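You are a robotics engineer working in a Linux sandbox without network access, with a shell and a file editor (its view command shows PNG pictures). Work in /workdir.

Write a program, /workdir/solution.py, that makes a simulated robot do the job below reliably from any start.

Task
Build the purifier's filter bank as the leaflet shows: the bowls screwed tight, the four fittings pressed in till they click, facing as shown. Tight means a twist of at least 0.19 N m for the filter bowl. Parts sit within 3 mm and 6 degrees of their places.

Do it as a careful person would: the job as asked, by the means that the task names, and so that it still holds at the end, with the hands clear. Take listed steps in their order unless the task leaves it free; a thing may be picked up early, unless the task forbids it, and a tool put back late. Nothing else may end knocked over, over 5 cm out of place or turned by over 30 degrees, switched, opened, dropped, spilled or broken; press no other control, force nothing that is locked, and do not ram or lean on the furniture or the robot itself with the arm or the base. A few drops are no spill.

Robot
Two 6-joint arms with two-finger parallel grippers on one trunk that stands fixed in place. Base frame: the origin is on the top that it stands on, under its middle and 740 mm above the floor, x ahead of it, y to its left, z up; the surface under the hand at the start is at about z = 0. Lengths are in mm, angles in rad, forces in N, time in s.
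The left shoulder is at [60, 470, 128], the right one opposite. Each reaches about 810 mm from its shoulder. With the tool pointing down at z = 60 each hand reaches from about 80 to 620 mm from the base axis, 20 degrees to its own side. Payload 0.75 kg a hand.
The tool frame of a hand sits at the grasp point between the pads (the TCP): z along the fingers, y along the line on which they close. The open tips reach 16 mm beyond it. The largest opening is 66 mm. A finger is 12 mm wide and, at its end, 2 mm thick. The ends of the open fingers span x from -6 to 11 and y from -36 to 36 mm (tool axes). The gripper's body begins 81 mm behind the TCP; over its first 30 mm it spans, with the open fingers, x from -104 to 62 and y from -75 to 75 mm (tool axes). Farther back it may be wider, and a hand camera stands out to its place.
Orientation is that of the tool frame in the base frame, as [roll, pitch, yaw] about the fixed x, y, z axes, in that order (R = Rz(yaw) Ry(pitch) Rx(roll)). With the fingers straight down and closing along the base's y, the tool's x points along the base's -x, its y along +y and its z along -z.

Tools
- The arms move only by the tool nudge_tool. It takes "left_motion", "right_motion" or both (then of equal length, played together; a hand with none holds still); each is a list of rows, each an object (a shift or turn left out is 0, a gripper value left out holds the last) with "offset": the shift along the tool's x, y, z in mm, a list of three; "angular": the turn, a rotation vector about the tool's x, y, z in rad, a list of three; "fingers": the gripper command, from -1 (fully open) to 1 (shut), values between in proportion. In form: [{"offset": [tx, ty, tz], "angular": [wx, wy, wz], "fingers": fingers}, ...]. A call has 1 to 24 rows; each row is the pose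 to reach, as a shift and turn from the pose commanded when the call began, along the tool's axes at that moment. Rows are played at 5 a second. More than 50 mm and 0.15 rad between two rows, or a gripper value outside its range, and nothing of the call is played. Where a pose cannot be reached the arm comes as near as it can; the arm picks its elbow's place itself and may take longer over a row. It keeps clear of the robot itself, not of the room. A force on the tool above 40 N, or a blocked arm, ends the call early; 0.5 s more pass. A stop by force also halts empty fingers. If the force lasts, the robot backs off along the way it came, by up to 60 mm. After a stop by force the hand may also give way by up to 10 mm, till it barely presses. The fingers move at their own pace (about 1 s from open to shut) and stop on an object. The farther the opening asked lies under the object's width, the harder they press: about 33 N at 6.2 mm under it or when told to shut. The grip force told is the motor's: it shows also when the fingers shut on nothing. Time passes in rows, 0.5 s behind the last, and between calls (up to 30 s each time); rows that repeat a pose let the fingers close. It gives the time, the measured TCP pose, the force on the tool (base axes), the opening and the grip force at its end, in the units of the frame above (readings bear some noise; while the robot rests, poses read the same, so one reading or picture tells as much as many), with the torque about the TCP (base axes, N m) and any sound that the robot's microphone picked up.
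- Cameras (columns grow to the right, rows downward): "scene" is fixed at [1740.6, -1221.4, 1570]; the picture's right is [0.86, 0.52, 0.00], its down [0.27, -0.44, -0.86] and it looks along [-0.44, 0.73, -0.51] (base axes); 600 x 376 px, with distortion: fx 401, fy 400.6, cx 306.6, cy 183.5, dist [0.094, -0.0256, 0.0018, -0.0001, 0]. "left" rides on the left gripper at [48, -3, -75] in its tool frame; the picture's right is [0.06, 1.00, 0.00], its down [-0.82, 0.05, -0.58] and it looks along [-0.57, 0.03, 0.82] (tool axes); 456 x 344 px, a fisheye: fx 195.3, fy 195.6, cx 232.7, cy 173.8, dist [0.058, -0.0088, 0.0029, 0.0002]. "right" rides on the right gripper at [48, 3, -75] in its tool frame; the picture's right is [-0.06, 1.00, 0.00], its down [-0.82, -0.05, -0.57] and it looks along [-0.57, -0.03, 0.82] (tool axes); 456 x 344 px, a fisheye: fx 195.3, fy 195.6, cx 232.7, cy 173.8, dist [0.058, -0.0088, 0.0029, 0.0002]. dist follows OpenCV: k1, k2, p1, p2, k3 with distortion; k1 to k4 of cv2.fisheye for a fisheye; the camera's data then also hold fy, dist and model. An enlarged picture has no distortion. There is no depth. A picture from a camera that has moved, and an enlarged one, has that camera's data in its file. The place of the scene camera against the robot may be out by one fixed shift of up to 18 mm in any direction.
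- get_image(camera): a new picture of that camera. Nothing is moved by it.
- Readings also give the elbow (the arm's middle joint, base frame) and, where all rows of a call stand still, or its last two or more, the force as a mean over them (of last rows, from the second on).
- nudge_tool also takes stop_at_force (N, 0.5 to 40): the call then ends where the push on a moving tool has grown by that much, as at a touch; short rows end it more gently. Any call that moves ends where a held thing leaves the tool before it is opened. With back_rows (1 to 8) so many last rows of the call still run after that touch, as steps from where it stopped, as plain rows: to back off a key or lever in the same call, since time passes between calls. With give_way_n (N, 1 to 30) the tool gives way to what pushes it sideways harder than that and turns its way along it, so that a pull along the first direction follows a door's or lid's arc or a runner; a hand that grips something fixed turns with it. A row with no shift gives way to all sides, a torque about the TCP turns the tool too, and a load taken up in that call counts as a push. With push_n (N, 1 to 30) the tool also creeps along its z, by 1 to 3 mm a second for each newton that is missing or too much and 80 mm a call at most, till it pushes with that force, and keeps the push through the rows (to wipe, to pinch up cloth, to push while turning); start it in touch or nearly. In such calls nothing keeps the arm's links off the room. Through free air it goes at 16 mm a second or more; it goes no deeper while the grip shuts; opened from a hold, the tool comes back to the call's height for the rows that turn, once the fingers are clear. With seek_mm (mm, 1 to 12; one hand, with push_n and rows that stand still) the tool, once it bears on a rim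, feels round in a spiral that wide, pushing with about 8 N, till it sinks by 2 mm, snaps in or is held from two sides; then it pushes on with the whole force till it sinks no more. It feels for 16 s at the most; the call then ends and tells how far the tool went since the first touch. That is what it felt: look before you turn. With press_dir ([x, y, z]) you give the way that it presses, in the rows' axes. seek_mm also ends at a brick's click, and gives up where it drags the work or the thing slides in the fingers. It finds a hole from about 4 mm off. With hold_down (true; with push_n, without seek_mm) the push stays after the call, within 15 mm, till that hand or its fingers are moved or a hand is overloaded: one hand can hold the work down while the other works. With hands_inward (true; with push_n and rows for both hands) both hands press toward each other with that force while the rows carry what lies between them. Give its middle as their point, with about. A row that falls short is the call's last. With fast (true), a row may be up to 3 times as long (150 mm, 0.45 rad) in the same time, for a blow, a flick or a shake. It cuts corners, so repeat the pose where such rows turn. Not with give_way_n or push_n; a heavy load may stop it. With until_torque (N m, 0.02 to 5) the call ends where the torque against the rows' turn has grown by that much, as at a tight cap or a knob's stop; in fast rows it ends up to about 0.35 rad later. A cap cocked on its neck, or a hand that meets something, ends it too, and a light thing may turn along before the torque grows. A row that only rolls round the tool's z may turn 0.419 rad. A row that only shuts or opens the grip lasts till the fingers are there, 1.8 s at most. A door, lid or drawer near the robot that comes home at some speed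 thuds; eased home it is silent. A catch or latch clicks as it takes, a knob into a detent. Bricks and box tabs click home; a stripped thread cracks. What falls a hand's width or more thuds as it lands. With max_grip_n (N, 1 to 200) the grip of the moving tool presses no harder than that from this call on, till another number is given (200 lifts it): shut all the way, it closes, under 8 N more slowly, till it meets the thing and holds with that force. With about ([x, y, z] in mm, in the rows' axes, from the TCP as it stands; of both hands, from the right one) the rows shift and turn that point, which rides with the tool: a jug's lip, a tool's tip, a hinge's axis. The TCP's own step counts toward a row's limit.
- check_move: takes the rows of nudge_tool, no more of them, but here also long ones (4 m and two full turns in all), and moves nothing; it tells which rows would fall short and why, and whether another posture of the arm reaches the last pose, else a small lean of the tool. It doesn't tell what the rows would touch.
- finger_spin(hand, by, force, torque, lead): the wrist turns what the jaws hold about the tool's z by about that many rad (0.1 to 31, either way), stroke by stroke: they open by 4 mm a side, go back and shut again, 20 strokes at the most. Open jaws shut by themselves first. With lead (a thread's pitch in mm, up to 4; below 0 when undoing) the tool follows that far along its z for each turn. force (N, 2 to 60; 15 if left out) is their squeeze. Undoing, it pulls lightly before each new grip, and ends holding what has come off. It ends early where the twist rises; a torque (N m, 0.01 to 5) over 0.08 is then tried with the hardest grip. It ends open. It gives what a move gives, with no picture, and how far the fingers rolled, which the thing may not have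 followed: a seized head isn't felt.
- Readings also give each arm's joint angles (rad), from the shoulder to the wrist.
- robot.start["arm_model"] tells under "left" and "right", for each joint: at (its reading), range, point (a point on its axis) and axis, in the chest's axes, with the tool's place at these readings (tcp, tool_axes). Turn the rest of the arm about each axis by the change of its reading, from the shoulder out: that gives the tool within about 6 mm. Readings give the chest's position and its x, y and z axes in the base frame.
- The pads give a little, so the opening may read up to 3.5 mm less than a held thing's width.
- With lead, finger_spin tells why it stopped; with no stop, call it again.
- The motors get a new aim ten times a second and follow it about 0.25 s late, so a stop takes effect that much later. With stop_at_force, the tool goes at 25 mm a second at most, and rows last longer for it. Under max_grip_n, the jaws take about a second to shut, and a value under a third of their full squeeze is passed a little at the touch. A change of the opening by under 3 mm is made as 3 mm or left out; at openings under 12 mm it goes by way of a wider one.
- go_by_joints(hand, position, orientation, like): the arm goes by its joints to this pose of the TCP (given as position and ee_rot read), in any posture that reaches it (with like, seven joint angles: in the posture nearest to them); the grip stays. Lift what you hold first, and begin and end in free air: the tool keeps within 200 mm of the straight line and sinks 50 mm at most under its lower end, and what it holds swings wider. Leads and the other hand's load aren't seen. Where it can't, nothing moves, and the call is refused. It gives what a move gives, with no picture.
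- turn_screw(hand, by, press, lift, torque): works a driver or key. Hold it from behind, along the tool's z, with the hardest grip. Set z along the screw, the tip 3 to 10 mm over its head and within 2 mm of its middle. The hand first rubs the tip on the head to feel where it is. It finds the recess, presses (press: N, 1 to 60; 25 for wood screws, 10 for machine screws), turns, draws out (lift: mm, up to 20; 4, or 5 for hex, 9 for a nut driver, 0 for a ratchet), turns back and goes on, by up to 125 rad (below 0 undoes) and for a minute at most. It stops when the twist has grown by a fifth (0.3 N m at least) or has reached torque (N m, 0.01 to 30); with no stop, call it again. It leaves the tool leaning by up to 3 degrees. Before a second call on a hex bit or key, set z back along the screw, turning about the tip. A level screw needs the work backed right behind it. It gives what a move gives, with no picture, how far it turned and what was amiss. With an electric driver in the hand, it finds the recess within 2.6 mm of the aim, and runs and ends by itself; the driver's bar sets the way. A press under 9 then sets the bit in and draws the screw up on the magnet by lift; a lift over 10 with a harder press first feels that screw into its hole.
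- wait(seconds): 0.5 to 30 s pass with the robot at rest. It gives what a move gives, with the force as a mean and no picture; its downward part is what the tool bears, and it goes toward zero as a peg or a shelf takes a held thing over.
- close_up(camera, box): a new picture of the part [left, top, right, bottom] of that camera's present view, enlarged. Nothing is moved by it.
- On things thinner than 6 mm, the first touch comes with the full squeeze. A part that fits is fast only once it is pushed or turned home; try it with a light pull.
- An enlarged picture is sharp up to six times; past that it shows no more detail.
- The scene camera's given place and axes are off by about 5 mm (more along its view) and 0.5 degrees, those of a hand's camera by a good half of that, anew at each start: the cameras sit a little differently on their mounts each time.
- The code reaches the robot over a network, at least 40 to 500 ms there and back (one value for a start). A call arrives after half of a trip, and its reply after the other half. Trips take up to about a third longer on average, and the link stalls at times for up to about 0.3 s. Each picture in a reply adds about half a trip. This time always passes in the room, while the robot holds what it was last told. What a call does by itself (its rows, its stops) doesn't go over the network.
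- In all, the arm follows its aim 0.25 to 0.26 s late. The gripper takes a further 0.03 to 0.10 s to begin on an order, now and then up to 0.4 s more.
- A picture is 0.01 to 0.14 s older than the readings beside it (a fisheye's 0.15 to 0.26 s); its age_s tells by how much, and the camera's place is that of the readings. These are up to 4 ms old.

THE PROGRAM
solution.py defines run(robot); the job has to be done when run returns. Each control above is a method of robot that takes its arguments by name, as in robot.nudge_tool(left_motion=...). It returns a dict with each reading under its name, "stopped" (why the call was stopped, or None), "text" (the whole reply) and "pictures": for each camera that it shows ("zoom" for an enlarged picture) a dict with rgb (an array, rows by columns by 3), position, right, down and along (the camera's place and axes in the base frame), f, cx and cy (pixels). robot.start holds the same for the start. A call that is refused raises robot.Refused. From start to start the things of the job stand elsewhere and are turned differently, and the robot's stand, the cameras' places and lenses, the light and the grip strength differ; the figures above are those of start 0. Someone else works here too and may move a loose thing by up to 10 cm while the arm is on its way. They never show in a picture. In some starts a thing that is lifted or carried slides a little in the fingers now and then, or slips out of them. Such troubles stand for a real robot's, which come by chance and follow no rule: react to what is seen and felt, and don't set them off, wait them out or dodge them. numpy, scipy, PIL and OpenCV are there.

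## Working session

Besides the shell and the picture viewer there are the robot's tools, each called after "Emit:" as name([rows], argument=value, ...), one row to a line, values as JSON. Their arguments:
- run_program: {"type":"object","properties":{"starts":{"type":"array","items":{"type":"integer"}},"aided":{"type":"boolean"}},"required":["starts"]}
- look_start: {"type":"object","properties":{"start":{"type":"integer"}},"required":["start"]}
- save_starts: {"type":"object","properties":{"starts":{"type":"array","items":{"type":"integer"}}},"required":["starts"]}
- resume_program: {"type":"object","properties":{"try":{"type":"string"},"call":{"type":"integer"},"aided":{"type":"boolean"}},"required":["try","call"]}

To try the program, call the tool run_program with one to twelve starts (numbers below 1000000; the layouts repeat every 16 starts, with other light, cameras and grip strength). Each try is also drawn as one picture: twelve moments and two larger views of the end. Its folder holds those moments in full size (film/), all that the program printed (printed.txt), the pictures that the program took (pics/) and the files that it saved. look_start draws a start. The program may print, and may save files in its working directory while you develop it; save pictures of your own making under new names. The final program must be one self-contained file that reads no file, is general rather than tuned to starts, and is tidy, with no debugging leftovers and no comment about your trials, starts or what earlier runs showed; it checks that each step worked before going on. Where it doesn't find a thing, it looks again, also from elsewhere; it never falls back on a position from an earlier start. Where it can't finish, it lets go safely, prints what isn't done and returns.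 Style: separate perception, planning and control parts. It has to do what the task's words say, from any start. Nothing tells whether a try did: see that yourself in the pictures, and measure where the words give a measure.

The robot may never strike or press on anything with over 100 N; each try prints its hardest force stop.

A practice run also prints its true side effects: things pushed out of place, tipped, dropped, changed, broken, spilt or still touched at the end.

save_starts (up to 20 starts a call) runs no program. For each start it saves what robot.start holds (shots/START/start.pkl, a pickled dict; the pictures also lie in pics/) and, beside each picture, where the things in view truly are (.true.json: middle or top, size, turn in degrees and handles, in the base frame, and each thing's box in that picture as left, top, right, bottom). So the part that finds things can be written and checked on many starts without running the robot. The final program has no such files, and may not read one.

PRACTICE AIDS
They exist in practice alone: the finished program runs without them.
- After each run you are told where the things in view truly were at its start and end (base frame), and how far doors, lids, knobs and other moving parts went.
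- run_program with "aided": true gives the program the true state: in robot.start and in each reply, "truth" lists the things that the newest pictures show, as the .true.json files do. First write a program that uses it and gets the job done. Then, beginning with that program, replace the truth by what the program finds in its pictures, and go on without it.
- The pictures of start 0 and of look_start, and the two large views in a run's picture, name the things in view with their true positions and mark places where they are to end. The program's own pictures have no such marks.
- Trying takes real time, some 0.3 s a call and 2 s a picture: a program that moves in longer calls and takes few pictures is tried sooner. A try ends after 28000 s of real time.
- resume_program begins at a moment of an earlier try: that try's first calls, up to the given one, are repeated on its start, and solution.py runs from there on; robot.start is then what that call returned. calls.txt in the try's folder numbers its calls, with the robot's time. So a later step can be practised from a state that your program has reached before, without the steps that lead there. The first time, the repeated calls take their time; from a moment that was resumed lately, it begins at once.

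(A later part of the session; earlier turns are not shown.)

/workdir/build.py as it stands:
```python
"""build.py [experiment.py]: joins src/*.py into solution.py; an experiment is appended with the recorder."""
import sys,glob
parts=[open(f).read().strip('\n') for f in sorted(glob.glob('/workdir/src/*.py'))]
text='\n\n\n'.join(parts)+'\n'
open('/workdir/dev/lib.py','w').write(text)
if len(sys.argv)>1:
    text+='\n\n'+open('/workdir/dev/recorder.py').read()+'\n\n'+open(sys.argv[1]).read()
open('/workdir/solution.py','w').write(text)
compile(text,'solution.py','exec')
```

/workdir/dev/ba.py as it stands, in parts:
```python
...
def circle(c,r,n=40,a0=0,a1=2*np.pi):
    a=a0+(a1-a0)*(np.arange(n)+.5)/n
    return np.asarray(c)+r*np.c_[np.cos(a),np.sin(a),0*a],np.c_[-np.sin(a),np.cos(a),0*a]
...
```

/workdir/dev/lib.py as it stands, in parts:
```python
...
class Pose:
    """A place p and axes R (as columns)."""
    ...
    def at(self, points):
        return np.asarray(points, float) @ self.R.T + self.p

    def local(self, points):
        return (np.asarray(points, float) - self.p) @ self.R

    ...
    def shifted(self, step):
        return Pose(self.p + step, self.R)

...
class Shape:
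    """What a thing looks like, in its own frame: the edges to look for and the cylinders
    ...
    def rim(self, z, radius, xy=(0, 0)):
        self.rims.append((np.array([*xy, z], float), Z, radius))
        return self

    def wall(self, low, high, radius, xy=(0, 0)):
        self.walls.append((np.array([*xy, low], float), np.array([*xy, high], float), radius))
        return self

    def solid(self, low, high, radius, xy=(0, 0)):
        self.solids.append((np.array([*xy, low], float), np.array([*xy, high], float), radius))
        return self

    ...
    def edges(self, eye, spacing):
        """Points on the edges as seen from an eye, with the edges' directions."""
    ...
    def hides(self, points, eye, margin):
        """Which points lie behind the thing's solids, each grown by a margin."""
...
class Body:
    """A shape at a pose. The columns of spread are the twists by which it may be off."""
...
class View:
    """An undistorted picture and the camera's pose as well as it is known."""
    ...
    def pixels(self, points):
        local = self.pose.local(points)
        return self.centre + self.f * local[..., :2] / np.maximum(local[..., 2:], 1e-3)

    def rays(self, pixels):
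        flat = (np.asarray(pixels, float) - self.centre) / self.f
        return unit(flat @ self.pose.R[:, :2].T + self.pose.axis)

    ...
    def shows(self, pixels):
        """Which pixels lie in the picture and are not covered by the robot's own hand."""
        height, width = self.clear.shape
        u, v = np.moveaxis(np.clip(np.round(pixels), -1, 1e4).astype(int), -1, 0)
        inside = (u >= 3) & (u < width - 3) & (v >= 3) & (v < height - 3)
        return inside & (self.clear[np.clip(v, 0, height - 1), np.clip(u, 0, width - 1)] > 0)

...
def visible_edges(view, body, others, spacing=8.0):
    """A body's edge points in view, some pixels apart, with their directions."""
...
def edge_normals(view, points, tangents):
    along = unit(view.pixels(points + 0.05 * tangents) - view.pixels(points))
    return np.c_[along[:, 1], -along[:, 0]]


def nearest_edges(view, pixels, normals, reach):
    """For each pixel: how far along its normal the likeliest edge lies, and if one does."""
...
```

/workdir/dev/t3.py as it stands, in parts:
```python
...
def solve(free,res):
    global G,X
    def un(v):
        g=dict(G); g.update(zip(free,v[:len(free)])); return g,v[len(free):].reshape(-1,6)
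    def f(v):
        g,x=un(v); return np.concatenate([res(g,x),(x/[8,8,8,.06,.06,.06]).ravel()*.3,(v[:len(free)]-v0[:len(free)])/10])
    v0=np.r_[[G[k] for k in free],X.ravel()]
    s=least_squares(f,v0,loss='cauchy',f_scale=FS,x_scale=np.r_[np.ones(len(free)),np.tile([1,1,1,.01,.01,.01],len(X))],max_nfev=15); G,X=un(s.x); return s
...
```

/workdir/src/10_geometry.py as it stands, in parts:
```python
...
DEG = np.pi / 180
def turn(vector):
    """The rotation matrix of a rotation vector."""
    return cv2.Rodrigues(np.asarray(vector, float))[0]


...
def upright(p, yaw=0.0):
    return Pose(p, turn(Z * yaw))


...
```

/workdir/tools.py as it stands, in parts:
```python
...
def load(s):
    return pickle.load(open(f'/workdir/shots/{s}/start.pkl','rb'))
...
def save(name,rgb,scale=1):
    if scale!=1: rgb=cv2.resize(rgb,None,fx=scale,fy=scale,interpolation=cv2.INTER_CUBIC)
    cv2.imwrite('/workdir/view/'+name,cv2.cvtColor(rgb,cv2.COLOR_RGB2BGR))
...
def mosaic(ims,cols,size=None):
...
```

```bash
cd /workdir; python3 build.py; cat > dev/sf.py <<'E'
"""offline shape fitting"""
import sys,pickle,cv2,numpy as np
sys.path[:0]=['/workdir','/workdir/dev']
from lib import *
from tools import save,mosaic
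np.set_printoptions(suppress=True,linewidth=200,precision=2)
def loadrun(r): return pickle.load(open(f'/workdir/runs/{r}/log.pkl','rb'))
def mkview(d):
    v=View(d,Pose(d['p'],d['R'])); v.q=d['q']; v.tool=Pose(*d['tool']); v.opening=d['opening']; v.side=d['side']; return v
def overlay(v,bodies,sc=2,spacing=5,col=(255,0,255),others=None,img=None):
    im=cv2.resize(v.rgb.astype(np.uint8),None,fx=sc,fy=sc,interpolation=cv2.INTER_CUBIC) if img is None else img
    for b in bodies:
        p,t=visible_edges(v,b,bodies if others is None else others,spacing)
        for u in v.pixels(p): cv2.circle(im,tuple(np.round((u+.5)*sc-.5).astype(int)),1,col,-1)
    return im
def shapefit(views,make,params,free,reaches=(14,10,6,4,3,3),sig=0.5):
    """make(params)->(Shape,Pose). free: names. each view gets a small camera shift."""
    params=dict(params); base=[v.pose for v in views]; off=np.zeros((len(views),3))
    def pts(par,k,o,step):
        s,pose=make(par); v=views[k]; eye=pose.local(base[k].p+o)
        return s,pose,eye
    for reach in reaches:
        J=[];r=[];F=[]
        for k,v in enumerate(views):
            v.pose=base[k].shifted(off[k])
            s,pose=make(params); eye=pose.local(v.pose.p)
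            step=4*np.linalg.norm(pose.p-v.pose.p)/v.f
            P,T=s.edges(eye,step); keep=~s.hides(P,eye,-0.25); W=pose.at(P); keep&=v.shows(v.pixels(W))
            N=edge_normals(v,W,T@pose.R.T); px=v.pixels(W)
            o,found=nearest_edges(v,px,N,reach)
            cols=[]
            for n in free:
                for h in (1e-3,-1e-3,1e-5):
                    s2,p2=make({**params,n:params[n]+h}); P2,_=s2.edges(p2.local(v.pose.p),step)
                    if len(P2)==len(P): break
                cols.append(((v.pixels(p2.at(P2))-px)*N).sum(1)/h)
            for kk in range(len(views)):
                for a in np.eye(3):
                    cols.append(((v.pixels(W-a*1e-3)-px)*N).sum(1)/1e-3*(kk==k))
            J.append(np.array(cols).T[keep]); r.append(o[keep]); F.append(found[keep])
        J=np.vstack(J); r=np.concatenate(r); F=np.concatenate(F)
        prior=np.r_[[1/3.**2]*len(free),[1/sig**2]*off.size]; cur=np.r_[np.zeros(len(free)),off.ravel()]
        dx=np.zeros(J.shape[1])
        for sc in np.geomspace(reach/2,max(.5,reach/8),8):
            w=F/(1+((r-J@dx)/sc)**2)
            H=J.T@(w[:,None]*J)+np.diag(prior); dx=np.linalg.solve(H,J.T@(w*r)-prior*cur)
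        for n,d in zip(free,dx): params[n]+=d
        off+=dx[len(free):].reshape(-1,3)
    sd=np.sqrt(np.diag(np.linalg.inv(H)))
    for k,v in enumerate(views): v.pose=base[k].shifted(off[k])
    print(' '.join(f'{n}={params[n]:.2f}({s:.2f})' for n,s in zip(free,sd)),'share',round(float((F&(abs(r-J@dx)<1)).mean()),2),'off',off.ravel())
    return params
def tri(views,pix):
    A=np.zeros((3,3));b=np.zeros(3)
    for v,u in zip(views,pix):
        d=v.rays(np.array(u,float)); M=np.eye(3)-np.outer(d,d); A+=M; b+=M@v.pose.p
    p=np.linalg.solve(A,b); return p
E
cat > dev/t9.py <<'E'
from sf import *
d=loadrun('007_start0'); V=lambda *k:[mkview(d['views'][i]) for i in k]
ims=[]
def go(views,pix,make,params,free):
    p=tri(views,pix); print('tri',p)
    params={**params,'x':p[0],'y':p[1],'z':p[2]}
    params=shapefit(views,make,params,['x','y','z'],(10,6))
    params=shapefit(views,make,params,['x','y','z']+free,(6,4,3,3))
    s,pose=make(params)
    for v in views: ims.append(overlay(v,[Body(s,pose)],1.5))
def ring(P):  # origin at the top
    s=Shape().rim(0,P['ri']).rim(-P['ci'],P['bore']).rim(0,P['ro']).rim(-P['co'],P['R']).wall(-P['H'],-2,P['R']).rim(-P['H']+P['co'],P['R']).solid(-P['H'],-2.5,P['R']-.1)
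    return s,Pose([P['x'],P['y'],P['z']])
go(V(12,13),[(269,325),(246,407)],ring,dict(ri=6.8,ci=.8,bore=6,ro=8.2,co=.8,R=9,H=96),['ri','ci','bore','ro','co','R','H'])
go(V(14,15),[(270,243),(245,275)],ring,dict(ri=11,ci=1.2,bore=9.7,ro=15.5,co=.6,R=16,H=9),['ri','ci','bore','ro','co','R','H'])
go(V(28,29),[(236,324),(219,361)],ring,dict(ri=11.3,ci=1.5,bore=10,ro=18.4,co=.6,R=19,H=79),['ri','ci','bore','ro','co','R','H'])
go(V(30,31),[(252,340),(224,370)],ring,dict(ri=11.3,ci=1.5,bore=10,ro=18.4,co=.6,R=19,H=79),['ri','ci','bore','ro','co','R','H'])
go(V(32,33),[(242,334),(222,364)],ring,dict(ri=11.3,ci=1.5,bore=10,ro=18.4,co=.6,R=19,H=79),['ri','ci','bore','ro','co','R','H'])
def cap(P):
    s=Shape().rim(0,P['ro']).rim(-P['co'],P['R']).wall(-P['H'],-2,P['R']).rim(-P['H'],P['R']).solid(-P['H'],-P['co']-.5,P['R']-.1)
    return s,Pose([P['x'],P['y'],P['z']])
go(V(34,35),[(258,301),(279,274)],cap,dict(ro=15.8,co=1.2,R=17,H=14),['ro','co','R','H'])
save('a.png',mosaic(ims[:6],3))
E
cd dev; python3 t9.py
```

```text
tri [364.43 270.23  99.97]
x=364.22(0.36) y=270.18(0.35) z=100.32(0.36) share 0.6 off [-0.99  0.17  1.01  0.99 -0.17 -1.01]
x=363.50(0.72) y=270.56(0.41) z=101.53(0.68) ri=6.31(0.05) ci=0.82(0.05) bore=5.81(0.04) ro=8.45(0.06) co=0.70(0.05) R=8.83(0.06) H=96.13(0.58) share 0.76 off [ 0.43 -0.22 -1.2  -0.43  0.22  1.2 ]
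tri [443.5  272.98  10.64]
x=444.11(0.35) y=272.87(0.35) z=11.95(0.35) share 0.66 off [-0.    0.09  0.43 -0.01 -0.1  -0.41]
x=444.05(0.69) y=272.89(0.36) z=12.26(1.22) ri=10.81(0.10) ci=1.35(0.04) bore=9.60(0.09) ro=15.49(0.15) co=0.65(0.03) R=15.96(0.15) H=9.49(0.12) share 0.89 off [ 0.06 -0.03 -0.14 -0.06  0.03  0.14]
tri [ 476.27 -250.08   83.75]
x=475.47(0.35) y=-250.84(0.36) z=87.78(0.36) share 0.6 off [ 0.45 -0.35 -0.66 -0.45  0.35  0.65]
x=475.90(0.59) y=-250.53(0.65) z=86.43(1.11) ri=11.42(0.09) ci=1.10(0.06) bore=9.81(0.07) ro=18.90(0.14) co=0.61(0.06) R=19.26(0.14) H=76.64(0.57) share 0.78 off [-0.35 -0.1   0.68  0.35  0.1  -0.68]
tri [ 479.08 -409.1    82.92]
x=478.05(0.35) y=-409.60(0.35) z=87.39(0.36) share 0.61 off [ 0.04 -0.21 -1.04 -0.05  0.21  1.04]
x=478.62(0.76) y=-409.47(0.52) z=86.34(1.13) ri=11.40(0.09) ci=1.59(0.05) bore=9.89(0.08) ro=18.64(0.14) co=0.69(0.06) R=19.16(0.14) H=77.67(0.58) share 0.76 off [-0.42 -0.01  0.74  0.42  0.01 -0.74]
tri [ 477.85 -329.39   83.19]
x=476.85(0.35) y=-330.09(0.35) z=87.38(0.36) share 0.63 off [ 0.2  -0.5  -0.44 -0.2   0.5   0.44]
x=477.13(0.68) y=-329.95(0.60) z=86.72(1.11) ri=11.39(0.09) ci=1.56(0.06) bore=9.85(0.07) ro=18.60(0.14) co=0.79(0.06) R=19.19(0.14) H=77.54(0.58) share 0.81 off [-0.27 -0.05  0.47  0.27  0.05 -0.47]
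tri [ 557.79 -408.2    18.37]
x=558.00(0.35) y=-408.44(0.35) z=20.17(0.36) share 0.88 off [ 0.04 -0.15 -0.19 -0.03  0.15  0.18]
x=557.98(0.63) y=-408.45(0.43) z=20.23(0.97) ro=15.81(0.09) co=1.25(0.04) R=17.01(0.10) H=13.53(0.11) share 0.9 off [ 0.04 -0.01 -0.06 -0.04  0.01  0.06]
```

View /workdir/view/a.png

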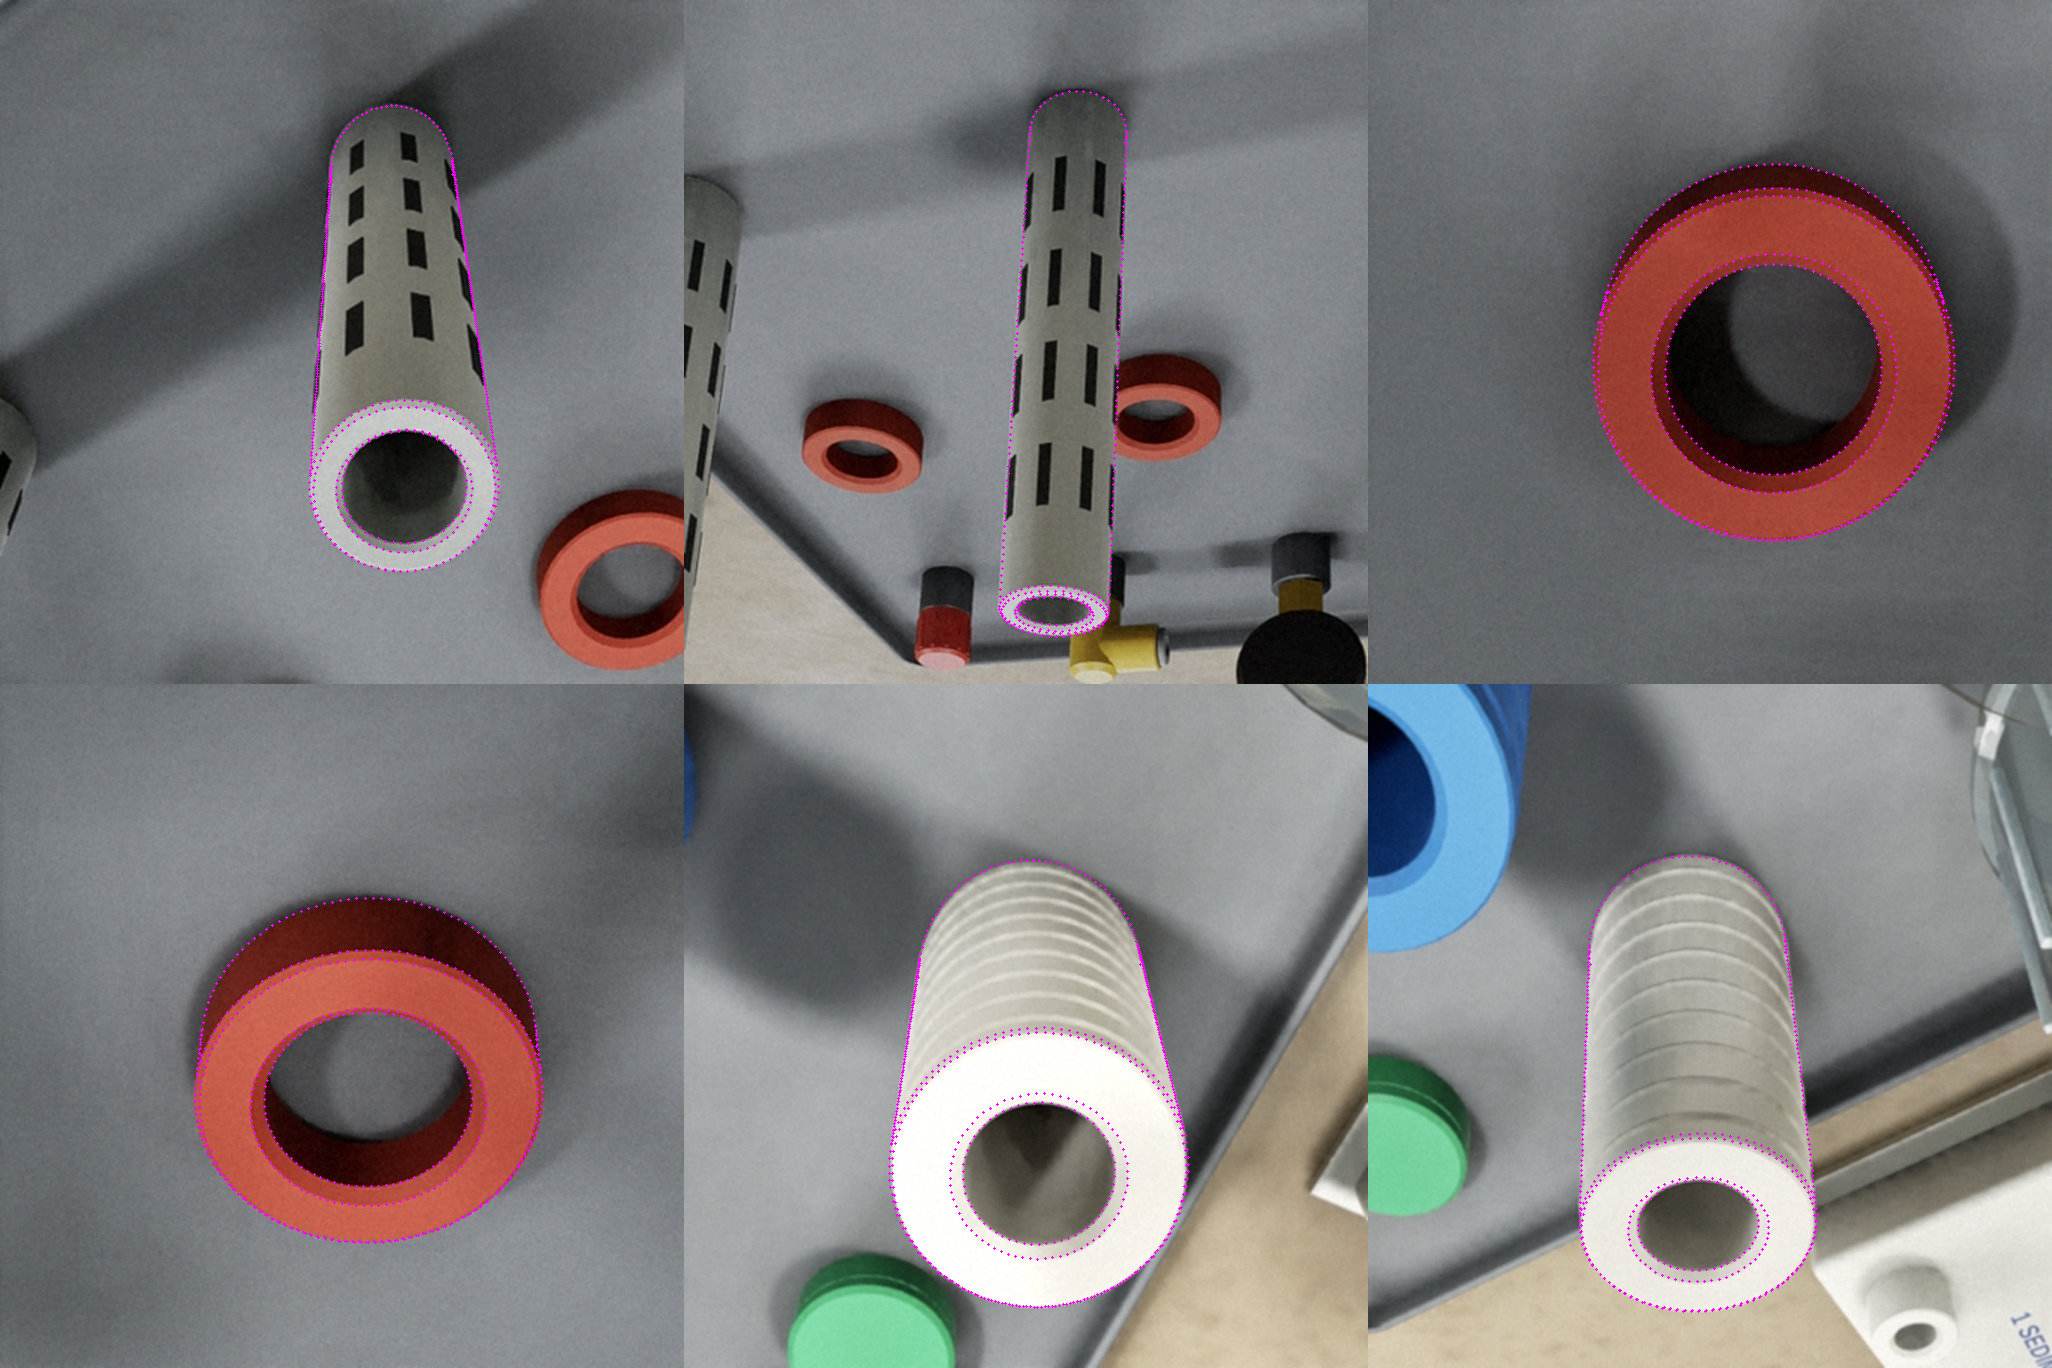

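```bash
cd /workdir; cat > dev/t10.py <<'E'
from sf import *
d=loadrun('007_start0'); V=lambda *k:[mkview(d['views'][i]) for i in k]
ims=[]
def go(views,pix,make,params,free,pose=['x','y','z'],dz=0):
    p=tri(views,pix); print('tri',p)
    params={**params,'x':p[0],'y':p[1],'z':p[2]+dz}
    params=shapefit(views,make,params,pose,(10,6))
    params=shapefit(views,make,params,pose+free,(10,8,6,4,3,3))
    s,pose=make(params)
    for v in views: ims.append(overlay(v,[Body(s,pose)],1.0,6))
def holder(s,P):
    return s.wall(-P['H'],-P['hh'],P['hr']).rim(-P['H'],P['hr']).rim(-P['hh'],P['hr']).solid(-P['H'],-P['hh']-.5,P['hr']-.1)
def stopper(P):
    s=Shape().rim(0,P['ro']).rim(-P['co'],P['R']).wall(-P['hh'],-2,P['R']).solid(-P['hh'],-P['co']-.5,P['R']-.1)
    return holder(s,P),Pose([P['x'],P['y'],P['z']])
go(V(16,17,18),[(267,278),(237,305),(237,280)],stopper,dict(ro=7,co=1.2,R=8,H=34,hh=19,hr=8.5),['ro','co','R','H','hh','hr'])
def elbow(P):
    s=Shape().rim(0,P['ro']).rim(-P['co'],P['R']).wall(-P['hh'],-2,P['R']).solid(-P['hh'],-P['co']-.5,P['R']-.1)
    a=lambda x:np.array([x,0,-P['az']])
    s.walls.append((a(8),a(P['L']),P['ar'])); s.solids.append((a(0),a(P['L']-.3),P['ar']-.1)); s.rims.append((a(P['L']),X,P['ar']))
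    s.rims.append((a(P['L2']),X,P['cr'])); s.solids.append((a(0),a(P['L2']-.3),P['cr']-.1))
    return holder(s,P),upright([P['x'],P['y'],P['z']],P['yaw']*DEG)
E0=dict(ro=6,co=1.5,R=7.3,H=43,hh=28,hr=8.5,az=7.5,L=20,ar=7.2,L2=22.5,cr=6)
go(V(19,20,21),[(268,289),(244,320),(241,295)],elbow,dict(E0,yaw=92),list(E0),['x','y','z','yaw'])
go(V(25,26,27),[(317,283),(271,338),(276,277)],elbow,dict(E0,yaw=-88),list(E0),['x','y','z','yaw'])
def gauge(P):
    s=Shape(); a=lambda x:np.array([x,0,0.])
    s.walls.append((a(P['b']+1),a(P['f']),P['R'])); s.solids.append((a(P['b']+1.6),a(P['f']-.3),P['R']-.1))
    s.rims+=[(a(P['b']),X,P['rb']),(a(P['b']+P['co']),X,P['R']),(a(P['f']),X,P['R'])]
    return holder(s,P),upright([P['x'],P['y'],P['z']],P['yaw']*DEG)
G0=dict(R=18,rb=16.5,co=1.5,b=-8,f=8,H=48,hh=33,hr=8.5)
go(V(22,23,24),[(268,158),(240,166),(247,146)],gauge,dict(G0,yaw=2),list(G0),['x','y','z','yaw'],33)
save('a.png',mosaic(ims,6))
E
cd dev; python3 t10.py; python3 -c "
import sys; sys.path.insert(0,'..')
from tools import *
for s in range(16):
  for c in ('scene','left','right'):
    for t in json.load(open(f'/workdir/shots/{s}/pics/000_{c}.true.json'))['things']:
      if any(k in t['name'] for k in('elbow','gauge','stopper')): print(s,c,{a:b for a,b in t.items() if a!='box'})
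" | head -14
```

```text
tri [532.54 188.24  33.47]
x=531.88(0.30) y=189.03(0.29) z=36.51(0.31) share 0.33 off [-0.15  0.52 -0.08 -0.23  0.76  0.9   0.37 -1.28 -0.82]
x=531.58(0.45) y=188.57(0.34) z=35.33(0.62) ro=7.73(0.04) co=0.01(0.04) R=7.72(0.04) H=30.96(0.18) hh=15.95(0.10) hr=8.85(0.05) share 0.79 off [ 0.1  -0.39 -0.19  0.39 -0.06 -0.5  -0.49  0.45  0.68]
tri [530.38 240.66  41.47]
x=528.26(0.29) y=241.31(0.29) z=45.87(0.30) yaw=93.76(0.10) share 0.35 off [ 0.05 -0.21 -0.88  0.9   1.76  0.05 -0.94 -1.56  0.81]
x=528.46(0.46) y=241.79(0.32) z=45.96(0.60) yaw=92.03(0.10) ro=5.82(0.04) co=1.98(0.04) R=7.76(0.04) H=39.14(0.23) hh=25.02(0.15) hr=8.72(0.05) az=8.84(0.07) L=19.87(0.11) ar=7.29(0.04) L2=22.34(0.12) cr=5.83(0.05) share 0.81 off [-0.14  0.37  0.59 -0.21 -0.03 -0.04  0.35 -0.34 -0.55]
tri [526.11 361.46  41.31]
x=526.35(0.29) y=361.30(0.29) z=42.05(0.30) yaw=-91.26(0.11) share 0.37 off [-0.62 -0.29  0.51  0.76  0.15 -0.69 -0.14  0.14  0.18]
x=526.23(0.48) y=360.94(0.29) z=42.19(0.60) yaw=-87.00(0.14) ro=6.00(0.04) co=2.09(0.05) R=7.99(0.04) H=40.32(0.23) hh=25.78(0.15) hr=9.06(0.05) az=9.46(0.08) L=20.94(0.11) ar=7.46(0.04) L2=21.48(0.12) cr=6.62(0.06) share 0.8 off [ 0.42  0.27 -0.41 -0.62 -0.06  0.36  0.19 -0.21  0.05]
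tri [527.33 305.91   6.83]
x=525.81(0.30) y=306.60(0.29) z=43.71(0.31) yaw=3.73(0.10) share 0.19 off [-0.09 -0.19 -1.36  0.53  1.38  0.62 -0.43 -1.19  0.73]
x=526.12(0.48) y=306.77(0.31) z=45.90(0.65) yaw=3.43(0.07) R=18.13(0.10) rb=18.10(0.10) co=-0.01(0.03) b=-7.45(0.08) f=10.73(0.10) H=49.72(0.36) hh=40.79(0.25) hr=8.60(0.05) share 0.35 off [-0.82  0.2   2.54 -0.13  0.29 -0.89  0.95 -0.48 -1.66]
1 scene {'name': 'inlet elbow', 'centre': [573.0, 403.0, 25.0], 'size': [32.0, 16.0, 38.0], 'yaw': 89.0, 'tilt': 0, 'foot_top_z': [6.0, 44.0]}
1 scene {'name': 'outlet elbow', 'centre': [571.0, 298.0, 25.0], 'size': [32.0, 16.0, 38.0], 'yaw': 89.0, 'tilt': 0, 'foot_top_z': [6.0, 44.0]}
1 left {'name': 'inlet elbow', 'centre': [573.0, 403.0, 25.0], 'size': [32.0, 16.0, 38.0], 'yaw': 89.0, 'tilt': 0, 'foot_top_z': [6.0, 44.0]}
1 left {'name': 'outlet elbow', 'centre': [571.0, 298.0, 25.0], 'size': [32.0, 16.0, 38.0], 'yaw': 89.0, 'tilt': 0, 'foot_top_z': [6.0, 44.0]}
1 right {'name': 'inlet elbow', 'centre': [573.0, 403.0, 25.0], 'size': [32.0, 16.0, 38.0], 'yaw': 89.0, 'tilt': 0, 'foot_top_z': [6.0, 44.0]}
1 right {'name': 'outlet elbow', 'centre': [571.0, 298.0, 25.0], 'size': [32.0, 16.0, 38.0], 'yaw': 89.0, 'tilt': 0, 'foot_top_z': [6.0, 44.0]}
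3 scene {'name': 'inlet elbow', 'centre': [581.0, 347.0, 25.0], 'size': [32.0, 16.0, 38.0], 'yaw': 90.0, 'tilt': 0, 'foot_top_z': [6.0, 44.0]}
3 left {'name': 'inlet elbow', 'centre': [581.0, 347.0, 25.0], 'size': [32.0, 16.0, 38.0], 'yaw': 90.0, 'tilt': 0, 'foot_top_z': [6.0, 44.0]}
3 right {'name': 'inlet elbow', 'centre': [581.0, 347.0, 25.0], 'size': [32.0, 16.0, 38.0], 'yaw': 90.0, 'tilt': 0, 'foot_top_z': [6.0, 44.0]}
6 scene {'name': 'pressure gauge', 'centre': [601.0, 356.0, 37.0], 'size': [38.0, 18.0, 61.0], 'yaw': 83.0, 'tilt': 0, 'foot_top_z': [6.0, 67.0]}
6 left {'name': 'pressure gauge', 'centre': [601.0, 356.0, 37.0], 'size': [38.0, 18.0, 61.0], 'yaw': 83.0, 'tilt': 0, 'foot_top_z': [6.0, 67.0]}
6 right {'name': 'pressure gauge', 'centre': [601.0, 356.0, 37.0], 'size': [38.0, 18.0, 61.0], 'yaw': 83.0, 'tilt': 0, 'foot_top_z': [6.0, 67.0]}
7 scene {'name': 'inlet elbow', 'centre': [598.0, 415.0, 25.0], 'size': [32.0, 16.0, 38.0], 'yaw': 92.0, 'tilt': 0, 'foot_top_z': [6.0, 44.0]}
7 scene {'name': 'outlet elbow', 'centre': [603.0, 310.0, 25.0], 'size': [32.0, 16.0, 38.0], 'yaw': 92.0, 'tilt': 0, 'foot_top_z': [6.0, 44.0]}
```

View /workdir/view/a.png

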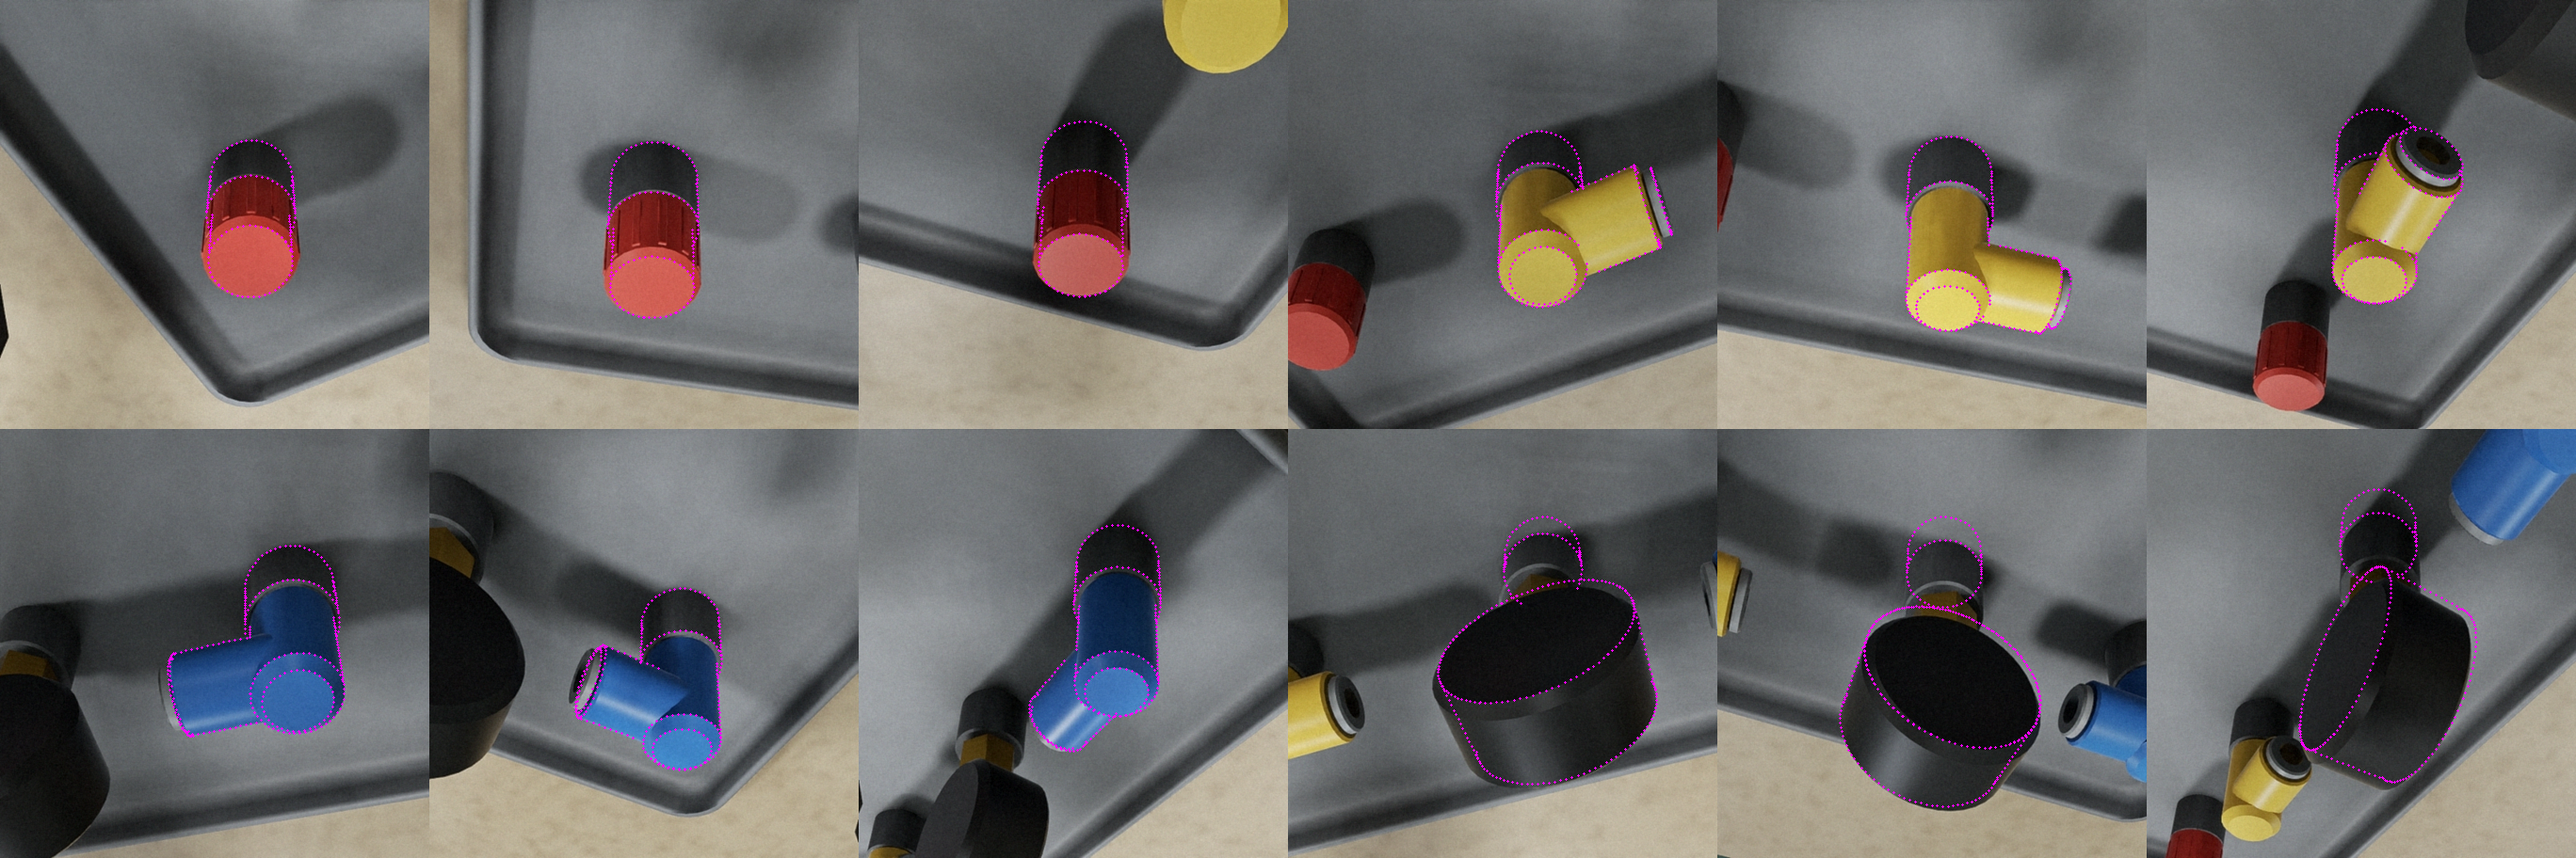

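```bash
cd /workdir; cat > dev/t11.py <<'E'
from sf import *
d=loadrun('007_start0'); V=lambda *k:[mkview(d['views'][i]) for i in k]
ims=[]
def go(views,make,params,free,pose=['x','y','z'],sc=1):
    params=shapefit(views,make,params,pose,(14,10,6))
    params=shapefit(views,make,params,pose+free,(6,4,3,3))
    s,pose=make(params)
    for v in views: ims.append(overlay(v,[Body(s,pose)],sc,6))
def holder(s,P):
    return s.wall(-2,P['hh'],P['hr']).rim(-2,P['hr']).rim(P['hh'],P['hr']).solid(-2,P['hh']-.5,P['hr']-.1)
def stopper(P):
    s=Shape().rim(30,P['ro']).rim(30-P['co'],P['R']).wall(13,28,P['R']).solid(12,29.5-P['co'],P['R']-.1)
    return holder(s,P),Pose([P['x'],P['y'],P['z']])
go(V(16,17,18),stopper,dict(x=531.6,y=188.6,z=6,ro=7.7,co=1.3,R=9,hh=12,hr=9),['ro','co','R','hh','hr'])
def gauge(P):
    s=Shape(); a=lambda x:np.array([x,0,P['c']])
    s.walls.append((a(P['b']+P['co']),a(P['f']),19)); s.solids.append((a(P['b']+P['co']+.3),a(P['f']-.3),18.9))
    s.rims+=[(a(P['b']),X,P['rb']),(a(P['b']+P['co']),X,19),(a(P['f']),X,19)]
    return holder(s,P),upright([P['x'],P['y'],P['z']],P['yaw']*DEG)
G0=dict(rb=17,co=2,b=-8,f=8,c=42,hh=12,hr=9)
go(V(22,23,24),gauge,dict(G0,yaw=2,x=527.5,y=306.7,z=6),list(G0),['x','y','z','yaw'])
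save('a.png',mosaic(ims,3))
save('b.png',mosaic([cv2.resize(d['views'][i]['rgb'][a:b,c:e],None,fx=s,fy=s,interpolation=cv2.INTER_CUBIC) for i,a,b,c,e,s in ((38,150,400,120,420,3),(37,90,456,110,410,2.2))],2))
E
cd dev; python3 t11.py
```

```text
x=532.71(0.29) y=187.96(0.29) z=3.54(0.30) share 0.65 off [-0.23  0.18  0.17 -0.2  -0.28  0.09  0.44  0.1  -0.26]
x=533.41(0.33) y=187.51(0.30) z=2.34(0.39) ro=7.95(0.03) co=1.34(0.04) R=9.14(0.03) hh=12.99(0.07) hr=9.08(0.03) share 0.83 off [-0.02 -0.06  0.11 -0.22 -0.65 -0.22  0.25  0.7   0.11]
x=526.95(0.29) y=306.18(0.29) z=4.74(0.29) yaw=2.07(0.06) share 0.53 off [ 0.    0.08 -0.14 -0.11  0.19  0.18  0.11 -0.27 -0.04]
x=527.91(0.29) y=306.11(0.29) z=4.31(0.33) yaw=2.07(0.06) rb=17.06(0.02) co=2.10(0.03) b=-8.81(0.04) f=8.24(0.05) c=42.07(0.12) hh=12.52(0.11) hr=9.00(0.03) share 0.73 off [-0.01 -0.02  0.02 -0.01 -0.19 -0.06  0.02  0.21  0.04]
```

View /workdir/view/a.png

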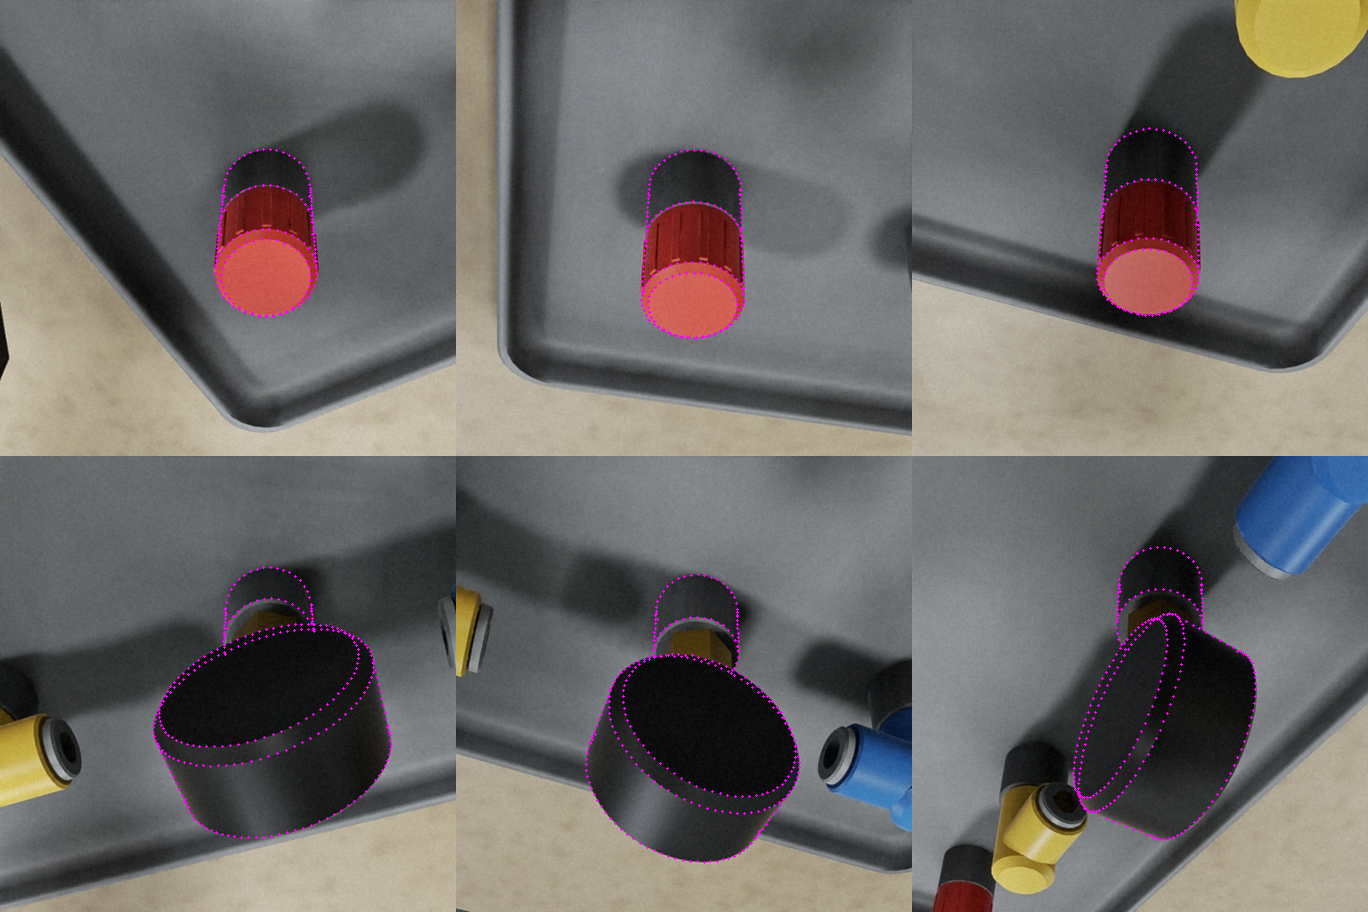

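View /workdir/view/b.png

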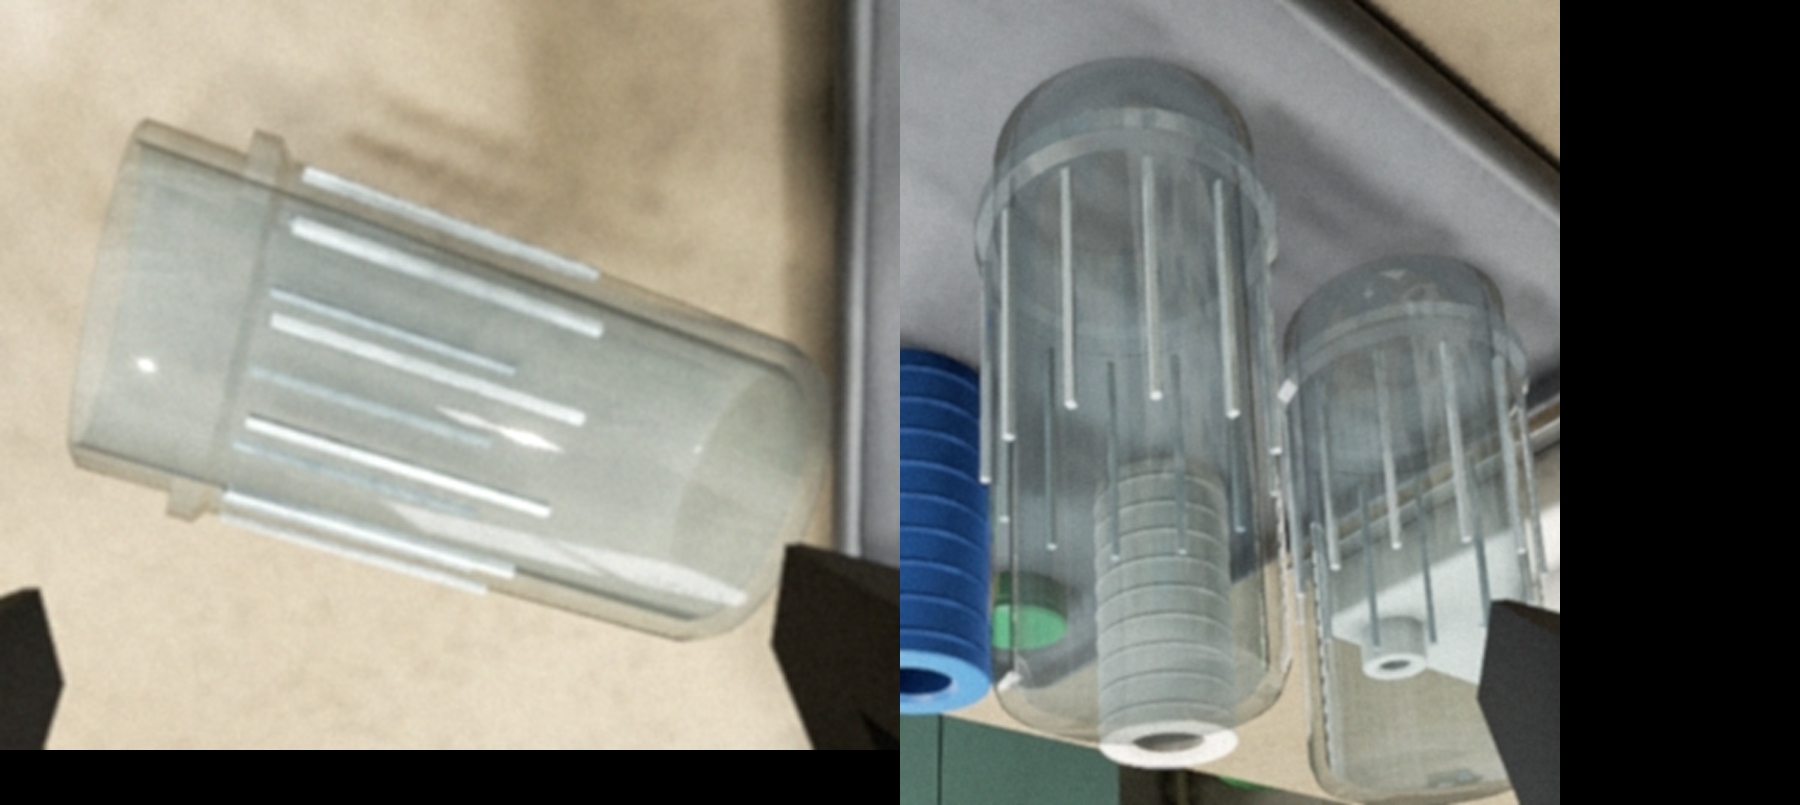

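```bash
cd /workdir; cat > dev/t12.py <<'E'
from sf import *
d=loadrun('007_start0'); V=lambda *k:[mkview(d['views'][i]) for i in k]
v=V(36,37); 
print('rib ends',[tri(v,p) for p in ([(203,176),(226,269)],[(253,179),(261,277)],[(159,196),(188,274)])])
ims=[]
def go(views,make,params,free,pose=['x','y','z'],sc=1.6):
    params=shapefit(views,make,params,pose,(8,6))
    params=shapefit(views,make,params,pose+free,(5,4,3,3))
    s,pose=make(params)
    for v in views: ims.append(overlay(v,[Body(s,pose)],sc,7))
    return params
def bowl(P):
    s=Shape().rim(0,P['rn']).wall(1,P['f0'],P['rn']).rim(P['f0'],29).rim(P['f1'],29).wall(P['f0'],P['f1'],29).wall(72,111-P['co'],P['R']).rim(112-P['co'],P['R']).rim(112,P['rt'])
    s.solid(1,110-P['co'],24)
    return s,Pose([P['x'],P['y'],P['z']],turn(Z*P['yaw']*DEG)@turn(Y*P['tilt']*DEG))
B=dict(rn=25.5,f0=16,f1=20,R=26,co=4,rt=22)
B=go(v,bowl,dict(B,x=390,y=-331,z=6,yaw=0,tilt=0),list(B))
v=V(38,39)
print(tri(v,[(150,250),(120,253)]))
for yw in (58,):
  c=np.array([405,-523,29.]); ax=np.array([np.cos(yw*DEG),np.sin(yw*DEG),0]); p=c-56*ax
  go(v,bowl,dict(B,x=p[0],y=p[1],z=p[2],yaw=yw,tilt=91.5),['rn','f0','f1','R','co','rt'],['x','y','z','yaw'])
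save('a.png',mosaic(ims,2))
E
cd dev; python3 t12.py
```

```text
rib ends [array([ 368.96, -343.38,   74.68]), array([ 365.16, -330.13,   74.82]), array([ 377.9 , -353.37,   75.48])]
x=391.09(0.36) y=-330.50(0.35) z=5.37(0.36) share 0.49 off [-0.1   0.05  0.58  0.1  -0.05 -0.58]
x=391.70(0.37) y=-329.99(0.36) z=4.91(0.39) rn=25.60(0.08) f0=14.75(0.18) f1=18.95(0.18) R=26.26(0.05) co=4.16(0.12) rt=22.29(0.08) share 0.57 off [ 0.16  0.23  0.2  -0.16 -0.23 -0.2 ]
[ 376.16 -570.44   33.09]
x=378.22(0.38) y=-569.06(0.36) z=26.91(0.38) yaw=58.28(0.08) share 0.38 off [ 0.89 -0.3   0.06 -0.92  0.29 -0.03]
x=379.02(0.40) y=-569.69(0.36) z=26.94(0.46) yaw=58.39(0.07) rn=24.43(0.09) f0=15.02(0.13) f1=19.27(0.13) R=25.13(0.08) co=1.28(0.26) rt=23.04(0.25) share 0.54 off [ 0.03  0.2   0.03 -0.03 -0.19 -0.04]
```

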